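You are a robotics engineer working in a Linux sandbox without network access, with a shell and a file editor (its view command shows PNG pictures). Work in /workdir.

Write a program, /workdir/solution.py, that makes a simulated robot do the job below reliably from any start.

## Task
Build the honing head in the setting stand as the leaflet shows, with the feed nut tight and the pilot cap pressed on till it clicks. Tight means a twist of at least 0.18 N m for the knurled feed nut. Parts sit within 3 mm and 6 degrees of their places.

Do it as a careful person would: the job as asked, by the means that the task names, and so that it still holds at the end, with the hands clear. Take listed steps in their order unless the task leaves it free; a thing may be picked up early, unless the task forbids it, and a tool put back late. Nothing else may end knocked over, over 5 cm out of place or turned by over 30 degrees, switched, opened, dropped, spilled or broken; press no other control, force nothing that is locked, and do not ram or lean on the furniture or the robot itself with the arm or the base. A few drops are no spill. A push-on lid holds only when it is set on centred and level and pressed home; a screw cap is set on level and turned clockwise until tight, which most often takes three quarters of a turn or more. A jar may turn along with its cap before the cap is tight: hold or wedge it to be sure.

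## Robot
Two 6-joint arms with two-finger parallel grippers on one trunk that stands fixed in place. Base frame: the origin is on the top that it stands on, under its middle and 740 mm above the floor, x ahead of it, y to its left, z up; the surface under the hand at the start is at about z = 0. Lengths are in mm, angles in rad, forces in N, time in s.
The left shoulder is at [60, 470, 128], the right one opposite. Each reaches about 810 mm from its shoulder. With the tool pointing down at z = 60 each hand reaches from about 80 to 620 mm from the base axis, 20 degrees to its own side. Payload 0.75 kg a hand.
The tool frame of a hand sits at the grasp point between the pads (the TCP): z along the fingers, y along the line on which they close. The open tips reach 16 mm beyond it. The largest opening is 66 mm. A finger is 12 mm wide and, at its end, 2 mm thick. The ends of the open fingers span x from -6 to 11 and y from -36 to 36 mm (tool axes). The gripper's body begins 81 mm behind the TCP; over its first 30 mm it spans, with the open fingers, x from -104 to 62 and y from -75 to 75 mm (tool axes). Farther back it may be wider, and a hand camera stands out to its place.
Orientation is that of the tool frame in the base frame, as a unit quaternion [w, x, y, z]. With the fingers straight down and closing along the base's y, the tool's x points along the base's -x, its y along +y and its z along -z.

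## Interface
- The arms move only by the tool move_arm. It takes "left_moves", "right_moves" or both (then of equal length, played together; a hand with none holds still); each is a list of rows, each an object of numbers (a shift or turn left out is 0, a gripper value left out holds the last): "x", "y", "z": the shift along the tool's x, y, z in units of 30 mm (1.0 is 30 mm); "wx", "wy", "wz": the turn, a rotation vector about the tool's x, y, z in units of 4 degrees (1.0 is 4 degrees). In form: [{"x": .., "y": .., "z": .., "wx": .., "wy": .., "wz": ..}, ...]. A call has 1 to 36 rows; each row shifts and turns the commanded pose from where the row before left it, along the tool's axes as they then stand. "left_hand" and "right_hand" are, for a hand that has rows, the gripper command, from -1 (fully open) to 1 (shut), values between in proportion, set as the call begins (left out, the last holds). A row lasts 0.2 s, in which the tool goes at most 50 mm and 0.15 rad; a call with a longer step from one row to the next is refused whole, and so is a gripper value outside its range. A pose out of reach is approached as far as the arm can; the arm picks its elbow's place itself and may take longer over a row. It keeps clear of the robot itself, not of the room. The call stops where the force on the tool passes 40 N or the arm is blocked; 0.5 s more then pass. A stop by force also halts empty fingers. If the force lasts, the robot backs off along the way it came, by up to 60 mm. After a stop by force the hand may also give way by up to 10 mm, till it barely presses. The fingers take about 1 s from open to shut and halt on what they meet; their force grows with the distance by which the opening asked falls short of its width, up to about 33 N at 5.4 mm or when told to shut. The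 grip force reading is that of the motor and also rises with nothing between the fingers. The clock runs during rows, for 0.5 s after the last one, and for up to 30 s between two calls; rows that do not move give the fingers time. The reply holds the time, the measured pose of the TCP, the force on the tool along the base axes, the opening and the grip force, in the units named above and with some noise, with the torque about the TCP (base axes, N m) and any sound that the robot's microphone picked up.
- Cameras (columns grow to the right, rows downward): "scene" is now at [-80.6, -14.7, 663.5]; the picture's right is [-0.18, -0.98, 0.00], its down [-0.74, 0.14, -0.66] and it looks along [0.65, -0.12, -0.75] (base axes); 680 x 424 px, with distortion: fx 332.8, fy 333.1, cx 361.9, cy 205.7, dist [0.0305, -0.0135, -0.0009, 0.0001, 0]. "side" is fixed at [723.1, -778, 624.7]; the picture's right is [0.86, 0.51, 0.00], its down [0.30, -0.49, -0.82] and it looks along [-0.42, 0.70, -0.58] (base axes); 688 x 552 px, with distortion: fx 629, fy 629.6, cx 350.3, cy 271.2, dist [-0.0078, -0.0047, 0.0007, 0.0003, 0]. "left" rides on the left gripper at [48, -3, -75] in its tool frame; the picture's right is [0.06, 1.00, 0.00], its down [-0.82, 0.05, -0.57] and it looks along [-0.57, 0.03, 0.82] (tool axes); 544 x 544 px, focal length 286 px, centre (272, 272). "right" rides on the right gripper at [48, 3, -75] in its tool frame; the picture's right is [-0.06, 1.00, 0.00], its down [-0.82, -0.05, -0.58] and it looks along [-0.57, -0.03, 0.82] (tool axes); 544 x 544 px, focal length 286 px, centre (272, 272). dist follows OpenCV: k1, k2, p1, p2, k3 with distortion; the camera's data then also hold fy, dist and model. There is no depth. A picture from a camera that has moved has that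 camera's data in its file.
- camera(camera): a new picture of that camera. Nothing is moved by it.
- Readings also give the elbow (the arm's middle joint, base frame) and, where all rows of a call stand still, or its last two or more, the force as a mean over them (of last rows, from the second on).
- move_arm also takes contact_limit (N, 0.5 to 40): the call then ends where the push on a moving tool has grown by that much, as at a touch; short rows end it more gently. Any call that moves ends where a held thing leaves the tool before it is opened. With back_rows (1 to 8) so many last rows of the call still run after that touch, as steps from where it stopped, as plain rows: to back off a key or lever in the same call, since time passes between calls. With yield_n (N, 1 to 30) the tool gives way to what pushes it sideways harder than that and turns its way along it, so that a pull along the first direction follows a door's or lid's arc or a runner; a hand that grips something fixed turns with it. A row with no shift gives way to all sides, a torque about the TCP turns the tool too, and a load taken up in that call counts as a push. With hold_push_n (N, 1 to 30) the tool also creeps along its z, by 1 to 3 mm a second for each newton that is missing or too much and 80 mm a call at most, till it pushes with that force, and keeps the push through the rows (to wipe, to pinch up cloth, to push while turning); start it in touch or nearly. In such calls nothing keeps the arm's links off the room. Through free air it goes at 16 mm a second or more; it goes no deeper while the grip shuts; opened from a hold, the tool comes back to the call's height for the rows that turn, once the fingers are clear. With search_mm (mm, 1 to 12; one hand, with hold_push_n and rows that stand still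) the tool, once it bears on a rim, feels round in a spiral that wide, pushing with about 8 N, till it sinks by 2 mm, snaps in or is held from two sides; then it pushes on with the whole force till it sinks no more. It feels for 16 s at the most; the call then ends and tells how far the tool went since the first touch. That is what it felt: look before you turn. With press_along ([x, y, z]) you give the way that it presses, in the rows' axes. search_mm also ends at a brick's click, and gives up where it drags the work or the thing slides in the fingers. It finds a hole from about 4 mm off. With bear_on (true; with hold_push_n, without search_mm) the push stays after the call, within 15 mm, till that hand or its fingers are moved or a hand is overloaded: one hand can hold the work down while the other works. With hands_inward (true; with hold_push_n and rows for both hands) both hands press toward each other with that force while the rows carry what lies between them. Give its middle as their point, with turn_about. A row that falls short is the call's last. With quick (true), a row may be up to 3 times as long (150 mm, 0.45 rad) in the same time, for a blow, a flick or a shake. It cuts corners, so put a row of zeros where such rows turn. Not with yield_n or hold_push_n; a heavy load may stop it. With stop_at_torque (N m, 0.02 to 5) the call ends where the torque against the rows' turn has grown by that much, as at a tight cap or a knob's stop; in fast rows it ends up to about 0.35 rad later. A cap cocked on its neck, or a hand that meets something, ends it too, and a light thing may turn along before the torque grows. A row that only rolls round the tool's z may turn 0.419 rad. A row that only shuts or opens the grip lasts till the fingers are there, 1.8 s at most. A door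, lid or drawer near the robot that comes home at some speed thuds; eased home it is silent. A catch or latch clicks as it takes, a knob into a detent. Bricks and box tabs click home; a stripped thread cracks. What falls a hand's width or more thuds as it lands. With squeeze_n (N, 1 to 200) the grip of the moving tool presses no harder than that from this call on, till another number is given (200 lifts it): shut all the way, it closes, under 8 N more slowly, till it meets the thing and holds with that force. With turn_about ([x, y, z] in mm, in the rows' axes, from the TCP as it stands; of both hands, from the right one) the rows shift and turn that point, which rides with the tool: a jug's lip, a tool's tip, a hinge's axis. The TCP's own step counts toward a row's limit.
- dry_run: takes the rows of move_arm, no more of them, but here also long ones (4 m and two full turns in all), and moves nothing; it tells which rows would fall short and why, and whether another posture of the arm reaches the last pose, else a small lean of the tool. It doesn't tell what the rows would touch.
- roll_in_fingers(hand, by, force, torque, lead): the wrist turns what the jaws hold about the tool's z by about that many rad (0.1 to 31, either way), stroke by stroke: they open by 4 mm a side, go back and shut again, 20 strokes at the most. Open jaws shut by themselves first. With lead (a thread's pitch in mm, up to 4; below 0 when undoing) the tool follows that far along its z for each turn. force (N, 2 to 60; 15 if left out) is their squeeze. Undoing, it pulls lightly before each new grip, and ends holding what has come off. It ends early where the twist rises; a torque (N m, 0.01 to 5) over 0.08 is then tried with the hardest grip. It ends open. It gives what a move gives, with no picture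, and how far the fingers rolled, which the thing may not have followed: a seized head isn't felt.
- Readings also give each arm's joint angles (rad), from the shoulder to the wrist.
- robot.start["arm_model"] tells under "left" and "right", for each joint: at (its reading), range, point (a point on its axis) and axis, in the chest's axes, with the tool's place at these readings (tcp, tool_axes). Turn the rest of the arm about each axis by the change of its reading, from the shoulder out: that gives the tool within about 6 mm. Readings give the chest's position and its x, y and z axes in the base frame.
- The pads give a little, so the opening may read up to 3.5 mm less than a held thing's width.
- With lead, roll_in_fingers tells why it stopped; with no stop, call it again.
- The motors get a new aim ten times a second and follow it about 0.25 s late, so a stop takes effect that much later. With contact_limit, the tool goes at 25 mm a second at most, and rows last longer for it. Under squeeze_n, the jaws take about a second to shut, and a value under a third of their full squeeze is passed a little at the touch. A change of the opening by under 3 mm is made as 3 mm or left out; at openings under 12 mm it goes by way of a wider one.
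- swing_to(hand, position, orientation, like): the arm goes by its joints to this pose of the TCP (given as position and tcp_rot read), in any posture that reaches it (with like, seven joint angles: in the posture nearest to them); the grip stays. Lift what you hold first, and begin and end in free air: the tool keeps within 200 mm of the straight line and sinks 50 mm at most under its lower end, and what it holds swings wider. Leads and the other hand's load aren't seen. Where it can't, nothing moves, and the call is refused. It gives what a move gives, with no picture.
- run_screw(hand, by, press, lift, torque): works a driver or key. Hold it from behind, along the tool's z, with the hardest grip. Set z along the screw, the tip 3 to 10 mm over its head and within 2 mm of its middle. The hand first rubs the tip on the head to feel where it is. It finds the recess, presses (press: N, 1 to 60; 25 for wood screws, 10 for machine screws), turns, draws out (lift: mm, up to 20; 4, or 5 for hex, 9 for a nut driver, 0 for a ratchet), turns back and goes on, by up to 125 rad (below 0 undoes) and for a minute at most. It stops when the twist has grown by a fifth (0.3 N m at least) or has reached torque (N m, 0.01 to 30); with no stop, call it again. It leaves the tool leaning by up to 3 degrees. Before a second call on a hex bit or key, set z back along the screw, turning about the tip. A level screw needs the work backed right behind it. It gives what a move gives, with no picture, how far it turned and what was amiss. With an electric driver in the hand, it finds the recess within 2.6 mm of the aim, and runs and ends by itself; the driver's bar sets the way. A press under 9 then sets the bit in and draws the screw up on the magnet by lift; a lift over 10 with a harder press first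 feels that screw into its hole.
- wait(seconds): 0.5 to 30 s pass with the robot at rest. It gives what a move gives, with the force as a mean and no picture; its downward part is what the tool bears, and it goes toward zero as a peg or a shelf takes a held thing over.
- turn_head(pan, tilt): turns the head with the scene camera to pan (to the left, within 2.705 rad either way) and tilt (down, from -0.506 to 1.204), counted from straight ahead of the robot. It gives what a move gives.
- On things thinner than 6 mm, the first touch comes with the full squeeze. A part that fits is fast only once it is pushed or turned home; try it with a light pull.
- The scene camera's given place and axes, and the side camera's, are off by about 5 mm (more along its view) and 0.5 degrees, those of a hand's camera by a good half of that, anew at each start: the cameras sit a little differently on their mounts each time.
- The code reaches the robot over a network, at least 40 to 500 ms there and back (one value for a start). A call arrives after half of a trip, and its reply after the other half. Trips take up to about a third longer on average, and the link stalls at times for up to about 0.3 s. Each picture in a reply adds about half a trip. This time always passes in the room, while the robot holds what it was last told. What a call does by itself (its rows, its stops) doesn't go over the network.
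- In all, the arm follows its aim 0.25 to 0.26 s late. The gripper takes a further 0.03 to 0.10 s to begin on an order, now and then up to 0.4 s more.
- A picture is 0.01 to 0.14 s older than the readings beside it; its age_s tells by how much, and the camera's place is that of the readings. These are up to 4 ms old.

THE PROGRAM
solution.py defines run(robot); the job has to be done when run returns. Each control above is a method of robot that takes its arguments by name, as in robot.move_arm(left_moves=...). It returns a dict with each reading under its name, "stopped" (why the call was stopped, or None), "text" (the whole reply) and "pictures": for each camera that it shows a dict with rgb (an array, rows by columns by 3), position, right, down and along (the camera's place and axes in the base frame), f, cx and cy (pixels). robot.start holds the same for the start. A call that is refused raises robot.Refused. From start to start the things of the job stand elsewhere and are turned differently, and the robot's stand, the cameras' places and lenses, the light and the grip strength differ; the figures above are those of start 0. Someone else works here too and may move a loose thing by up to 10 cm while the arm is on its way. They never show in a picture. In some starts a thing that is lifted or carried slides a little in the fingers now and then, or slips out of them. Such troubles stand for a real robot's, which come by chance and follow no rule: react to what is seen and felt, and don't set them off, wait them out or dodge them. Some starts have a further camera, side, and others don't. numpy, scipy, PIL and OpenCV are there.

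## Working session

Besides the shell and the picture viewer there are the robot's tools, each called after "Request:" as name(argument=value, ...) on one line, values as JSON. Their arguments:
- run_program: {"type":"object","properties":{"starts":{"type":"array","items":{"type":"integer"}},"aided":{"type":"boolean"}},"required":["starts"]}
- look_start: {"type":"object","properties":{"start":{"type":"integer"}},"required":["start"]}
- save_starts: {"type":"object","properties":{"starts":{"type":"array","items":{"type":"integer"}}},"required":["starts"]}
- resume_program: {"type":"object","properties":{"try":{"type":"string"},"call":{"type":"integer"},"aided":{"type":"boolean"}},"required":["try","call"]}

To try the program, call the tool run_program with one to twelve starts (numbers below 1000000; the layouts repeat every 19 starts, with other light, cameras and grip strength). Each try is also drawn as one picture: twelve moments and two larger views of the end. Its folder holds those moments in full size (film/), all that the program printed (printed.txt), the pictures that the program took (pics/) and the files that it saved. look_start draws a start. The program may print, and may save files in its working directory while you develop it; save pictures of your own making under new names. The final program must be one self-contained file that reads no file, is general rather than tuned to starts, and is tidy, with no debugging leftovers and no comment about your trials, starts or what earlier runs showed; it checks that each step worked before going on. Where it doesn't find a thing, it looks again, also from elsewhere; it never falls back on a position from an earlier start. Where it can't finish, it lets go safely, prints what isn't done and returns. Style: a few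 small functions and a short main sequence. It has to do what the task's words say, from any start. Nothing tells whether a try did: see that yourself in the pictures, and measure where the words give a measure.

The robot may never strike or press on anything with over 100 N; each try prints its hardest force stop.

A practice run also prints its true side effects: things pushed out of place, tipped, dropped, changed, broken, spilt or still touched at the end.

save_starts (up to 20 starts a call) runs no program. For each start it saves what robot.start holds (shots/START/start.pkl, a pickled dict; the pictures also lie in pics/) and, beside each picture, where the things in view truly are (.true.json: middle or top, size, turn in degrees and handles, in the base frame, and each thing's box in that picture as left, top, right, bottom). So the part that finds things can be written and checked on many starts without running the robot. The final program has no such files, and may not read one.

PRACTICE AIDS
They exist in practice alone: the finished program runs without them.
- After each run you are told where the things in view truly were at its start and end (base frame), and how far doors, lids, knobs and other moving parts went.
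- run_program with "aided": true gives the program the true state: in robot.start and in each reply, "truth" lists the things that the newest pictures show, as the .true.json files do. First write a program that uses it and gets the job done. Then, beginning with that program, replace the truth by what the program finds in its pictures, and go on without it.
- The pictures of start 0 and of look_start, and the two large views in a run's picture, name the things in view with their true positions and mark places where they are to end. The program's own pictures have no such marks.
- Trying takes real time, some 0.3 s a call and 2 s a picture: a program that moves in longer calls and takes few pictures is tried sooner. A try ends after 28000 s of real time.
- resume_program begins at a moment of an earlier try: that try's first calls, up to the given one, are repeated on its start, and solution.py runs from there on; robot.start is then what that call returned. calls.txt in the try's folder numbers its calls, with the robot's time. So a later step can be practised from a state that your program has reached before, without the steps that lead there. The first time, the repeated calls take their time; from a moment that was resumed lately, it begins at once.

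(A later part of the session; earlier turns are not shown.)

Request:
run_program(starts=[14,5,10,4,17,1,11,13,16], aided=true)

```text
start 14: the program ran to its end; ended at 140 s after 71 calls; force stops 0; side effects: none; picture: runs/022_start14/film.png
truly, at the start (base frame, mm): head body middle [463.0, 124.0, 21.0], turned -93.0 degrees; honing stone middle [190.0, 265.0, 37.0], turned 180.0 degrees; honing stone middle [190.0, 215.0, 37.0], turned 180.0 degrees; honing stone middle [190.0, 165.0, 37.0], turned 180.0 degrees; honing stone middle [190.0, 115.0, 37.0], turned 180.0 degrees; expander cone middle [232.0, -229.0, 25.0], turned -3.0 degrees; retaining cup middle [300.0, -61.0, 8.0], turned -128.0 degrees; feed spring middle [209.0, -306.0, 9.0], turned -88.0 degrees; thrust washer middle [304.0, -255.0, 9.0], turned -85.0 degrees; knurled feed nut middle [368.0, -159.0, 7.0], turned -86.0 degrees; pilot cap middle [103.0, -309.0, 9.0], turned -147.0 degrees; leaflet middle [547.0, -130.0, 133.0], turned -88.0 degrees
truly, at the end (base frame, mm): head body middle [463.0, 124.0, 21.0], turned -93.0 degrees; honing stone middle [190.0, 265.0, 37.0], turned 180.0 degrees; honing stone middle [190.0, 215.0, 37.0], turned 180.0 degrees; honing stone middle [190.0, 165.0, 37.0], turned 180.0 degrees; honing stone middle [190.0, 115.0, 37.0], turned 180.0 degrees; expander cone middle [232.0, -229.0, 25.0], turned -3.0 degrees; retaining cup middle [300.0, -61.0, 8.0], turned -128.0 degrees; feed spring middle [209.0, -306.0, 9.0], turned -88.0 degrees; thrust washer middle [304.0, -255.0, 9.0], turned -85.0 degrees; knurled feed nut middle [368.0, -159.0, 7.0], turned -86.0 degrees; pilot cap middle [103.0, -309.0, 9.0], turned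 -147.0 degrees; leaflet middle [547.0, -130.0, 133.0], turned -88.0 degrees
body: no grasp fits it; trying again
body: no grasp fits it; trying again
body: no grasp fits it; trying again
body: no grasp fits it; trying again
body: no grasp fits it; trying again
body: no grasp fits it; trying again
body: no grasp fits it; trying again
body: no grasp fits it; trying again
not finished: the body is not in its place

start 5: the program ran to its end; ended at 644 s after 493 calls; force stops 0; side effects: none; picture: runs/022_start5/film.png
truly, at the start (base frame, mm): head body middle [307.0, -78.0, 78.0], turned -124.0 degrees; honing stone middle [190.0, 265.0, 37.0], turned 180.0 degrees; honing stone middle [190.0, 215.0, 37.0], turned 180.0 degrees; honing stone middle [190.0, 165.0, 37.0], turned 180.0 degrees; honing stone middle [190.0, 115.0, 37.0], turned 180.0 degrees; expander cone middle [366.0, -74.0, 25.0], turned 166.0 degrees; retaining cup middle [101.0, -150.0, 8.0], turned 19.0 degrees; feed spring middle [364.0, -35.0, 9.0], turned 174.0 degrees; thrust washer middle [301.0, -290.0, 16.0], turned -90.0 degrees; knurled feed nut middle [41.0, -217.0, 7.0], turned -67.0 degrees; pilot cap middle [372.0, -196.0, 9.0], turned -164.0 degrees; leaflet middle [539.0, -82.0, 133.0], turned -95.0 degrees
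truly, at the end (base frame, mm): head body middle [220.0, -50.0, 94.0], turned -93.0 degrees; honing stone middle [202.0, -49.0, 79.0], turned 177.0 degrees; honing stone middle [219.0, -67.0, 79.0], turned -93.0 degrees; honing stone middle [238.0, -51.0, 79.0], turned -2.0 degrees; honing stone middle [221.0, -32.0, 79.0], turned 87.0 degrees; expander cone middle [220.0, -50.0, 95.0], turned 179.0 degrees; retaining cup middle [220.0, -51.0, 108.0], turned -14.0 degrees; feed spring middle [220.0, -51.0, 129.0], turned -176.0 degrees; thrust washer middle [220.0, -50.0, 141.0], turned -31.0 degrees; knurled feed nut middle [220.0, -50.0, 151.0], turned -121.0 degrees; pilot cap middle [220.0, -50.0, 172.0], turned -149.0 degrees
done

start 10: the program ran to its end; ended at 518 s after 380 calls; force stops 1, the hardest at 57 N; side effects: none; picture: runs/022_start10/film.png
truly, at the start (base frame, mm): head body middle [362.0, 154.0, 78.0], turned -11.0 degrees; honing stone middle [290.0, 215.0, 37.0], turned 180.0 degrees; honing stone middle [290.0, 165.0, 37.0], turned 180.0 degrees; honing stone middle [290.0, 115.0, 37.0], turned 180.0 degrees; honing stone middle [290.0, 65.0, 37.0], turned 180.0 degrees; expander cone middle [384.0, -285.0, 31.0], turned -96.0 degrees; retaining cup middle [124.0, -44.0, 8.0], turned -30.0 degrees; feed spring middle [413.0, -192.0, 9.0], turned -51.0 degrees; thrust washer middle [403.0, -368.0, 9.0], turned -95.0 degrees; knurled feed nut middle [491.0, -415.0, 7.0], turned 175.0 degrees; pilot cap middle [195.0, -304.0, 9.0], turned -159.0 degrees; leaflet middle [648.0, 8.0, 133.0], turned -90.0 degrees
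truly, at the end (base frame, mm): head body middle [320.0, -100.0, 94.0], turned -90.0 degrees; honing stone middle [320.0, -117.0, 79.0], turned -90.0 degrees; honing stone middle [320.0, -82.0, 79.0], turned 90.0 degrees; honing stone middle [302.0, -99.0, 79.0], turned -180.0 degrees; honing stone middle [338.0, -100.0, 79.0], turned 0.0 degrees; expander cone middle [320.0, -100.0, 95.0], turned -65.0 degrees; retaining cup middle [319.0, -100.0, 108.0], turned -76.0 degrees; feed spring middle [320.0, -100.0, 129.0], turned -38.0 degrees; thrust washer middle [396.0, -369.0, 9.0], turned -93.0 degrees; knurled feed nut middle [491.0, -415.0, 7.0], turned 175.0 degrees; pilot cap middle [195.0, -304.0, 9.0], turned -159.0 degrees
washer: no grasp fits it; trying again
washer: the fingers did not close on it; trying again
washer: the fingers did not close on it; trying again
washer: no grasp fits it; trying again
washer: no grasp fits it; trying again
washer: no grasp fits it; trying again
washer: no grasp fits it; trying again
washer: no grasp fits it; trying again
not finished: the washer is not in its place

start 4: the program ran to its end; ended at 619 s after 349 calls; force stops 0; side effects: none; picture: runs/022_start4/film.png
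truly, at the start (base frame, mm): head body middle [96.0, -14.0, 78.0], turned -129.0 degrees; honing stone middle [190.0, 265.0, 37.0], turned 180.0 degrees; honing stone middle [190.0, 215.0, 37.0], turned 180.0 degrees; honing stone middle [190.0, 165.0, 37.0], turned 180.0 degrees; honing stone middle [190.0, 115.0, 37.0], turned 180.0 degrees; expander cone middle [49.0, -351.0, 25.0], turned -1.0 degrees; retaining cup middle [292.0, 27.0, 8.0], turned -114.0 degrees; feed spring middle [161.0, -79.0, 9.0], turned 65.0 degrees; thrust washer middle [300.0, -350.0, 21.0], turned -90.0 degrees; knurled feed nut middle [233.0, -373.0, 7.0], turned 135.0 degrees; pilot cap middle [154.0, -150.0, 9.0], turned 46.0 degrees; leaflet middle [483.0, -57.0, 133.0], turned -87.0 degrees
truly, at the end (base frame, mm): head body middle [220.0, -50.0, 94.0], turned -179.0 degrees; honing stone middle [202.0, -50.0, 79.0], turned -179.0 degrees; honing stone middle [220.0, -68.0, 79.0], turned -89.0 degrees; honing stone middle [237.0, -50.0, 79.0], turned 1.0 degrees; honing stone middle [219.0, -33.0, 79.0], turned 91.0 degrees; expander cone middle [220.0, -50.0, 95.0], turned 45.0 degrees; retaining cup middle [220.0, -50.0, 108.0], turned -143.0 degrees; feed spring middle [161.0, -79.0, 9.0], turned 65.0 degrees; thrust washer middle [300.0, -350.0, 21.0], turned -90.0 degrees; knurled feed nut middle [233.0, -373.0, 7.0], turned 135.0 degrees; pilot cap middle [154.0, -150.0, 9.0], turned 46.0 degrees
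spring: no grasp fits it; trying again
spring: not found; trying again
spring: no grasp fits it; trying again
spring: not found; trying again
spring: the fingers did not close on it; trying again
spring: not found; trying again
spring: not found; trying again
spring: it is not where it was seen; trying again
not finished: the spring is not in its place

start 17: the program ran to its end; ended at 458 s after 287 calls; force stops 0; side effects: none; picture: runs/022_start17/film.png
truly, at the start (base frame, mm): head body middle [313.0, -173.0, 78.0], turned 67.0 degrees; honing stone middle [140.0, 215.0, 37.0], turned -180.0 degrees; honing stone middle [140.0, 165.0, 37.0], turned -180.0 degrees; honing stone middle [140.0, 115.0, 37.0], turned -180.0 degrees; honing stone middle [140.0, 65.0, 37.0], turned -180.0 degrees; expander cone middle [84.0, -5.0, 25.0], turned -100.0 degrees; retaining cup middle [154.0, -228.0, 8.0], turned 175.0 degrees; feed spring middle [197.0, -410.0, 9.0], turned -23.0 degrees; thrust washer middle [250.0, -400.0, 21.0], turned -90.0 degrees; knurled feed nut middle [37.0, -147.0, 7.0], turned 143.0 degrees; pilot cap middle [301.0, -358.0, 9.0], turned -7.0 degrees; leaflet middle [510.0, -129.0, 133.0], turned -92.0 degrees
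truly, at the end (base frame, mm): head body middle [170.0, -100.0, 94.0], turned 89.0 degrees; honing stone middle [188.0, -100.0, 79.0], turned -1.0 degrees; honing stone middle [171.0, -82.0, 79.0], turned 89.0 degrees; honing stone middle [170.0, -118.0, 79.0], turned -91.0 degrees; honing stone middle [153.0, -100.0, 79.0], turned 178.0 degrees; expander cone middle [92.0, -25.0, 8.0], turned -156.0 degrees; retaining cup middle [154.0, -228.0, 8.0], turned 175.0 degrees; feed spring middle [197.0, -410.0, 9.0], turned -23.0 degrees; thrust washer middle [250.0, -400.0, 21.0], turned -90.0 degrees; knurled feed nut middle [37.0, -147.0, 7.0], turned 143.0 degrees; pilot cap middle [301.0, -358.0, 9.0], turned -7.0 degrees; leaflet middle [510.0, -129.0, 133.0], turned -92.0 degrees
cone: stopped in row 3 (right hand): the held thing left the tool; the commanded pose is now the measured one; trying again
cone: no grasp fits it; trying again
cone: no grasp fits it; trying again
cone: no grasp fits it; trying again
cone: no grasp fits it; trying again
cone: no grasp fits it; trying again
cone: no grasp fits it; trying again
cone: no grasp fits it; trying again
not finished: the cone is not in its place

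start 1: the program ran to its end; ended at 689 s after 503 calls; force stops 0; side effects: none; picture: runs/022_start1/film.png
truly, at the start (base frame, mm): head body middle [193.0, 107.0, 78.0], turned 30.0 degrees; honing stone middle [240.0, 215.0, 37.0], turned 180.0 degrees; honing stone middle [240.0, 165.0, 37.0], turned 180.0 degrees; honing stone middle [240.0, 115.0, 37.0], turned 180.0 degrees; honing stone middle [240.0, 65.0, 37.0], turned 180.0 degrees; expander cone middle [235.0, -248.0, 25.0], turned 168.0 degrees; retaining cup middle [203.0, -517.0, 8.0], turned -85.0 degrees; feed spring middle [443.0, -166.0, 9.0], turned -167.0 degrees; thrust washer middle [350.0, -400.0, 21.0], turned -90.0 degrees; knurled feed nut middle [380.0, -31.0, 7.0], turned 164.0 degrees; pilot cap middle [308.0, -214.0, 9.0], turned -18.0 degrees
truly, at the end (base frame, mm): head body middle [270.0, -100.0, 94.0], turned -3.0 degrees; honing stone middle [288.0, -101.0, 79.0], turned -3.0 degrees; honing stone middle [269.0, -118.0, 79.0], turned -93.0 degrees; honing stone middle [271.0, -83.0, 79.0], turned 87.0 degrees; honing stone middle [253.0, -100.0, 79.0], turned 178.0 degrees; expander cone middle [270.0, -100.0, 95.0], turned 164.0 degrees; retaining cup middle [270.0, -101.0, 108.0], turned -26.0 degrees; feed spring middle [270.0, -100.0, 129.0], turned -154.0 degrees; thrust washer middle [270.0, -100.0, 141.0], turned -47.0 degrees; knurled feed nut middle [270.0, -100.0, 151.0], turned 120.0 degrees; pilot cap middle [270.0, -100.0, 172.0], turned -4.0 degrees
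done

start 11: the program ran to its end; ended at 703 s after 523 calls; force stops 0; side effects: none; picture: runs/022_start11/film.png
truly, at the start (base frame, mm): head body middle [76.0, -140.0, 78.0], turned 53.0 degrees; honing stone middle [190.0, 215.0, 37.0], turned 180.0 degrees; honing stone middle [190.0, 165.0, 37.0], turned 180.0 degrees; honing stone middle [190.0, 115.0, 37.0], turned 180.0 degrees; honing stone middle [190.0, 65.0, 37.0], turned 180.0 degrees; expander cone middle [188.0, -328.0, 25.0], turned 113.0 degrees; retaining cup middle [339.0, -28.0, 8.0], turned 131.0 degrees; feed spring middle [196.0, -170.0, 9.0], turned 79.0 degrees; thrust washer middle [300.0, -400.0, 21.0], turned -90.0 degrees; knurled feed nut middle [212.0, -255.0, 7.0], turned -83.0 degrees; pilot cap middle [150.0, -152.0, 9.0], turned -171.0 degrees; leaflet middle [531.0, -213.0, 133.0], turned -88.0 degrees
truly, at the end (base frame, mm): head body middle [220.0, -100.0, 94.0], turned 87.0 degrees; honing stone middle [238.0, -101.0, 79.0], turned -3.0 degrees; honing stone middle [219.0, -118.0, 79.0], turned -93.0 degrees; honing stone middle [221.0, -82.0, 79.0], turned 87.0 degrees; honing stone middle [203.0, -99.0, 79.0], turned 177.0 degrees; expander cone middle [220.0, -100.0, 95.0], turned 125.0 degrees; retaining cup middle [221.0, -100.0, 108.0], turned 112.0 degrees; feed spring middle [221.0, -101.0, 129.0], turned 98.0 degrees; thrust washer middle [221.0, -100.0, 141.0], turned -20.0 degrees; knurled feed nut middle [220.0, -100.0, 151.0], turned -91.0 degrees; pilot cap middle [220.0, -100.0, 172.0], turned 69.0 degrees; leaflet middle [531.0, -213.0, 133.0], turned -88.0 degrees
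spring: it is not where it was seen; trying again
done

start 13: the program ran to its end; ended at 772 s after 551 calls; force stops 0; side effects: none; picture: runs/022_start13/film.png
truly, at the start (base frame, mm): head body middle [90.0, 32.0, 78.0], turned 50.0 degrees; honing stone middle [240.0, 215.0, 37.0], turned 180.0 degrees; honing stone middle [240.0, 165.0, 37.0], turned 180.0 degrees; honing stone middle [240.0, 115.0, 37.0], turned 180.0 degrees; honing stone middle [240.0, 65.0, 37.0], turned 180.0 degrees; expander cone middle [321.0, -28.0, 25.0], turned -20.0 degrees; retaining cup middle [389.0, -103.0, 8.0], turned 30.0 degrees; feed spring middle [201.0, -43.0, 9.0], turned -160.0 degrees; thrust washer middle [351.0, -352.0, 15.0], turned -97.0 degrees; knurled feed nut middle [365.0, -177.0, 7.0], turned -178.0 degrees; pilot cap middle [259.0, -183.0, 9.0], turned 85.0 degrees; leaflet middle [597.0, -127.0, 133.0], turned -85.0 degrees
truly, at the end (base frame, mm): head body middle [270.0, -100.0, 94.0], turned 87.0 degrees; honing stone middle [287.0, -101.0, 79.0], turned -2.0 degrees; honing stone middle [270.0, -117.0, 79.0], turned -92.0 degrees; honing stone middle [271.0, -82.0, 79.0], turned 88.0 degrees; honing stone middle [252.0, -99.0, 79.0], turned 178.0 degrees; expander cone middle [270.0, -100.0, 95.0], turned -22.0 degrees; retaining cup middle [270.0, -99.0, 108.0], turned 27.0 degrees; feed spring middle [270.0, -101.0, 129.0], turned 59.0 degrees; thrust washer middle [270.0, -101.0, 141.0], turned 51.0 degrees; knurled feed nut middle [270.0, -100.0, 151.0], turned 178.0 degrees; pilot cap middle [270.0, -100.0, 172.0], turned -154.0 degrees
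done

start 16: the program ran to its end; ended at 794 s after 525 calls; force stops 0; side effects: none; picture: runs/022_start16/film.png
truly, at the start (base frame, mm): head body middle [433.0, 20.0, 78.0], turned 67.0 degrees; honing stone middle [240.0, 265.0, 37.0], turned -180.0 degrees; honing stone middle [240.0, 215.0, 37.0], turned -180.0 degrees; honing stone middle [240.0, 165.0, 37.0], turned -180.0 degrees; honing stone middle [240.0, 115.0, 37.0], turned -180.0 degrees; expander cone middle [268.0, -346.0, 25.0], turned 142.0 degrees; retaining cup middle [243.0, -151.0, 8.0], turned 123.0 degrees; feed spring middle [178.0, -56.0, 9.0], turned 172.0 degrees; thrust washer middle [353.0, -334.0, 16.0], turned -94.0 degrees; knurled feed nut middle [207.0, -242.0, 7.0], turned 16.0 degrees; pilot cap middle [398.0, -227.0, 9.0], turned -76.0 degrees; leaflet middle [595.0, -31.0, 133.0], turned -93.0 degrees
truly, at the end (base frame, mm): head body middle [270.0, -50.0, 94.0], turned -3.0 degrees; honing stone middle [271.0, -32.0, 79.0], turned 88.0 degrees; honing stone middle [269.0, -67.0, 79.0], turned -93.0 degrees; honing stone middle [288.0, -51.0, 79.0], turned -3.0 degrees; honing stone middle [252.0, -49.0, 79.0], turned 177.0 degrees; expander cone middle [270.0, -50.0, 95.0], turned 166.0 degrees; retaining cup middle [270.0, -50.0, 108.0], turned 135.0 degrees; feed spring middle [270.0, -51.0, 129.0], turned 92.0 degrees; thrust washer middle [270.0, -50.0, 141.0], turned -127.0 degrees; knurled feed nut middle [270.0, -50.0, 151.0], turned 13.0 degrees; pilot cap middle [270.0, -50.0, 172.0], turned -28.0 degrees
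cap: it is not where it was seen; trying again
done
```

```bash
cd /workdir; for s in 14 10; do echo "=== $s"; grep -v "   fit\|glide\|travel\|lower\|sight\|grip\|roll" runs/022_start$s/log.txt | cut -c1-220 | tail -42; done
```

```text
=== 14
mount left 0.82 [ 51.07  -1.79 -80.86]
mount right 0.83 [ 45.9    0.27 -73.46]
layout {'robot': array([0., 0., 0.]), 'rack': array([190., 190.,   0.]), 'stone 0': array([190., 115.,   6.]), 'stone 1': array([190., 165.,   6.]), 'stone 2': array([190., 215.,   6.]), 'stone 3': array([190., 265.,   6
== prepared | call 21 t 34.20 cpu 2.42 MB 156
examined body 0.33 [469.73 128.26  20.88] [ 1.   -0.03  0.  ]
   TRUTH body [([463.0, 124.0, 21.0], -93.0, 90)]
== TROUBLE no grasp fits it | call 28 t 49.40 cpu 3.49 MB 180
== trouble | call 28 t 49.40 cpu 3.49 MB 180
examined body 0.37 [466.33 129.68  21.53] [ 1.   -0.03 -0.  ]
   TRUTH body [([463.0, 124.0, 21.0], -93.0, 90)]
== TROUBLE no grasp fits it | call 34 t 62.30 cpu 4.66 MB 182
== trouble | call 34 t 62.30 cpu 4.66 MB 182
examined body 0.35 [466.63 129.61  21.26] [ 1.   -0.03 -0.  ]
   TRUTH body [([463.0, 124.0, 21.0], -93.0, 90)]
== TROUBLE no grasp fits it | call 40 t 74.40 cpu 5.91 MB 182
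== trouble | call 40 t 74.40 cpu 5.91 MB 182
examined body 0.32 [469.1  127.45  21.58] [ 1.   -0.03  0.  ]
   TRUTH body [([463.0, 124.0, 21.0], -93.0, 90)]
== TROUBLE no grasp fits it | call 47 t 90.70 cpu 7.13 MB 182
== trouble | call 47 t 90.70 cpu 7.13 MB 182
examined body 0.32 [468.94 128.92  18.9 ] [ 1.   -0.02  0.  ]
   TRUTH body [([463.0, 124.0, 21.0], -93.0, 90)]
== TROUBLE no grasp fits it | call 53 t 103.60 cpu 8.17 MB 182
== trouble | call 53 t 103.60 cpu 8.17 MB 182
examined body 0.35 [466.53 129.98  21.56] [ 1.   -0.03  0.  ]
   TRUTH body [([463.0, 124.0, 21.0], -93.0, 90)]
== TROUBLE no grasp fits it | call 59 t 115.40 cpu 9.23 MB 182
== trouble | call 59 t 115.40 cpu 9.23 MB 182
examined body 0.36 [466.32 129.64  22.13] [ 1.   -0.03 -0.  ]
   TRUTH body [([463.0, 124.0, 21.0], -93.0, 90)]
== TROUBLE no grasp fits it | call 65 t 127.20 cpu 10.26 MB 182
== trouble | call 65 t 127.20 cpu 10.26 MB 182
examined body 0.30 [466.46 129.69  20.32] [ 1.   -0.02  0.01]
   TRUTH body [([463.0, 124.0, 21.0], -93.0, 90)]
== TROUBLE no grasp fits it | call 71 t 139.00 cpu 11.29 MB 182
== trouble | call 71 t 139.00 cpu 11.29 MB 182
=== 10
   TRUTH spring [([412.0, -192.0, 61.0], -51.0, 0)]
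   TRUTH spring [([319.0, -101.0, 189.0], -37.0, 3)]
seated? spring 0.38 76 [-0.52 -0.4  -0.44]
   TRUTH spring [([320.0, -100.0, 129.0], -38.0, 0)]
== spring | call 306 t 407.20 cpu 29.98 MB 181
examined washer 0.49 [ 399.9  -373.46    4.83] [-0.49  0.06  0.87]
   TRUTH washer [([403.0, -368.0, 9.0], -95.0, 0)]
== TROUBLE no grasp fits it | call 312 t 416.20 cpu 31.74 MB 181
== trouble | call 312 t 416.20 cpu 31.74 MB 181
examined washer 0.57 [ 398.93 -373.64    7.95] [-0.  0.  1.]
   TRUTH washer [([403.0, -368.0, 9.0], -95.0, 0)]
grasp washer right 6.81 [ 0.  0. -1.] 26
   TRUTH washer [([403.0, -368.0, 9.0], -95.0, 0)]
== TROUBLE the fingers did not close on it | call 327 t 444.30 cpu 34.32 MB 181
== trouble | call 327 t 444.30 cpu 34.32 MB 181
examined washer 0.47 [ 398.48 -373.29    6.08] [-0.07 -0.41  0.91]
   TRUTH washer [([402.0, -368.0, 9.0], -95.0, 0)]
grasp washer right 6.64 [ 0.17 -0.01 -0.99] 26
   TRUTH washer [([402.0, -368.0, 9.0], -95.0, 0)]
   >> 347 move_arm stopped in row 1 (right hand): the force on the tool passed its limit at 57 N (the readings are from after the stop); the commanded pose is now the measured one
== TROUBLE the fingers did not close on it | call 348 t 471.50 cpu 37.11 MB 181
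== trouble | call 348 t 471.50 cpu 37.11 MB 181
examined washer 0.53 [ 392.29 -374.63    5.87] [-0.46 -0.17  0.87]
   TRUTH washer [([396.0, -369.0, 9.0], -93.0, 0)]
== TROUBLE no grasp fits it | call 356 t 481.80 cpu 38.72 MB 181
== trouble | call 356 t 481.80 cpu 38.72 MB 181
examined washer 0.52 [ 392.95 -374.36    5.14] [-0.49 -0.2   0.85]
   TRUTH washer [([396.0, -369.0, 9.0], -93.0, 0)]
== TROUBLE no grasp fits it | call 362 t 490.80 cpu 40.37 MB 181
== trouble | call 362 t 490.80 cpu 40.37 MB 181
examined washer 0.54 [ 393.09 -374.28    4.72] [-0.47 -0.21  0.86]
   TRUTH washer [([396.0, -369.0, 9.0], -93.0, 0)]
== TROUBLE no grasp fits it | call 368 t 499.70 cpu 42.04 MB 181
== trouble | call 368 t 499.70 cpu 42.04 MB 181
examined washer 0.52 [ 392.25 -374.8     5.83] [-0.53  0.    0.85]
   TRUTH washer [([396.0, -369.0, 9.0], -93.0, 0)]
== TROUBLE no grasp fits it | call 374 t 508.70 cpu 43.74 MB 181
== trouble | call 374 t 508.70 cpu 43.74 MB 181
examined washer 0.55 [ 392.8  -374.31    5.41] [-0.45 -0.21  0.87]
   TRUTH washer [([396.0, -369.0, 9.0], -93.0, 0)]
== TROUBLE no grasp fits it | call 380 t 517.70 cpu 45.51 MB 181
== trouble | call 380 t 517.70 cpu 45.51 MB 181
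```

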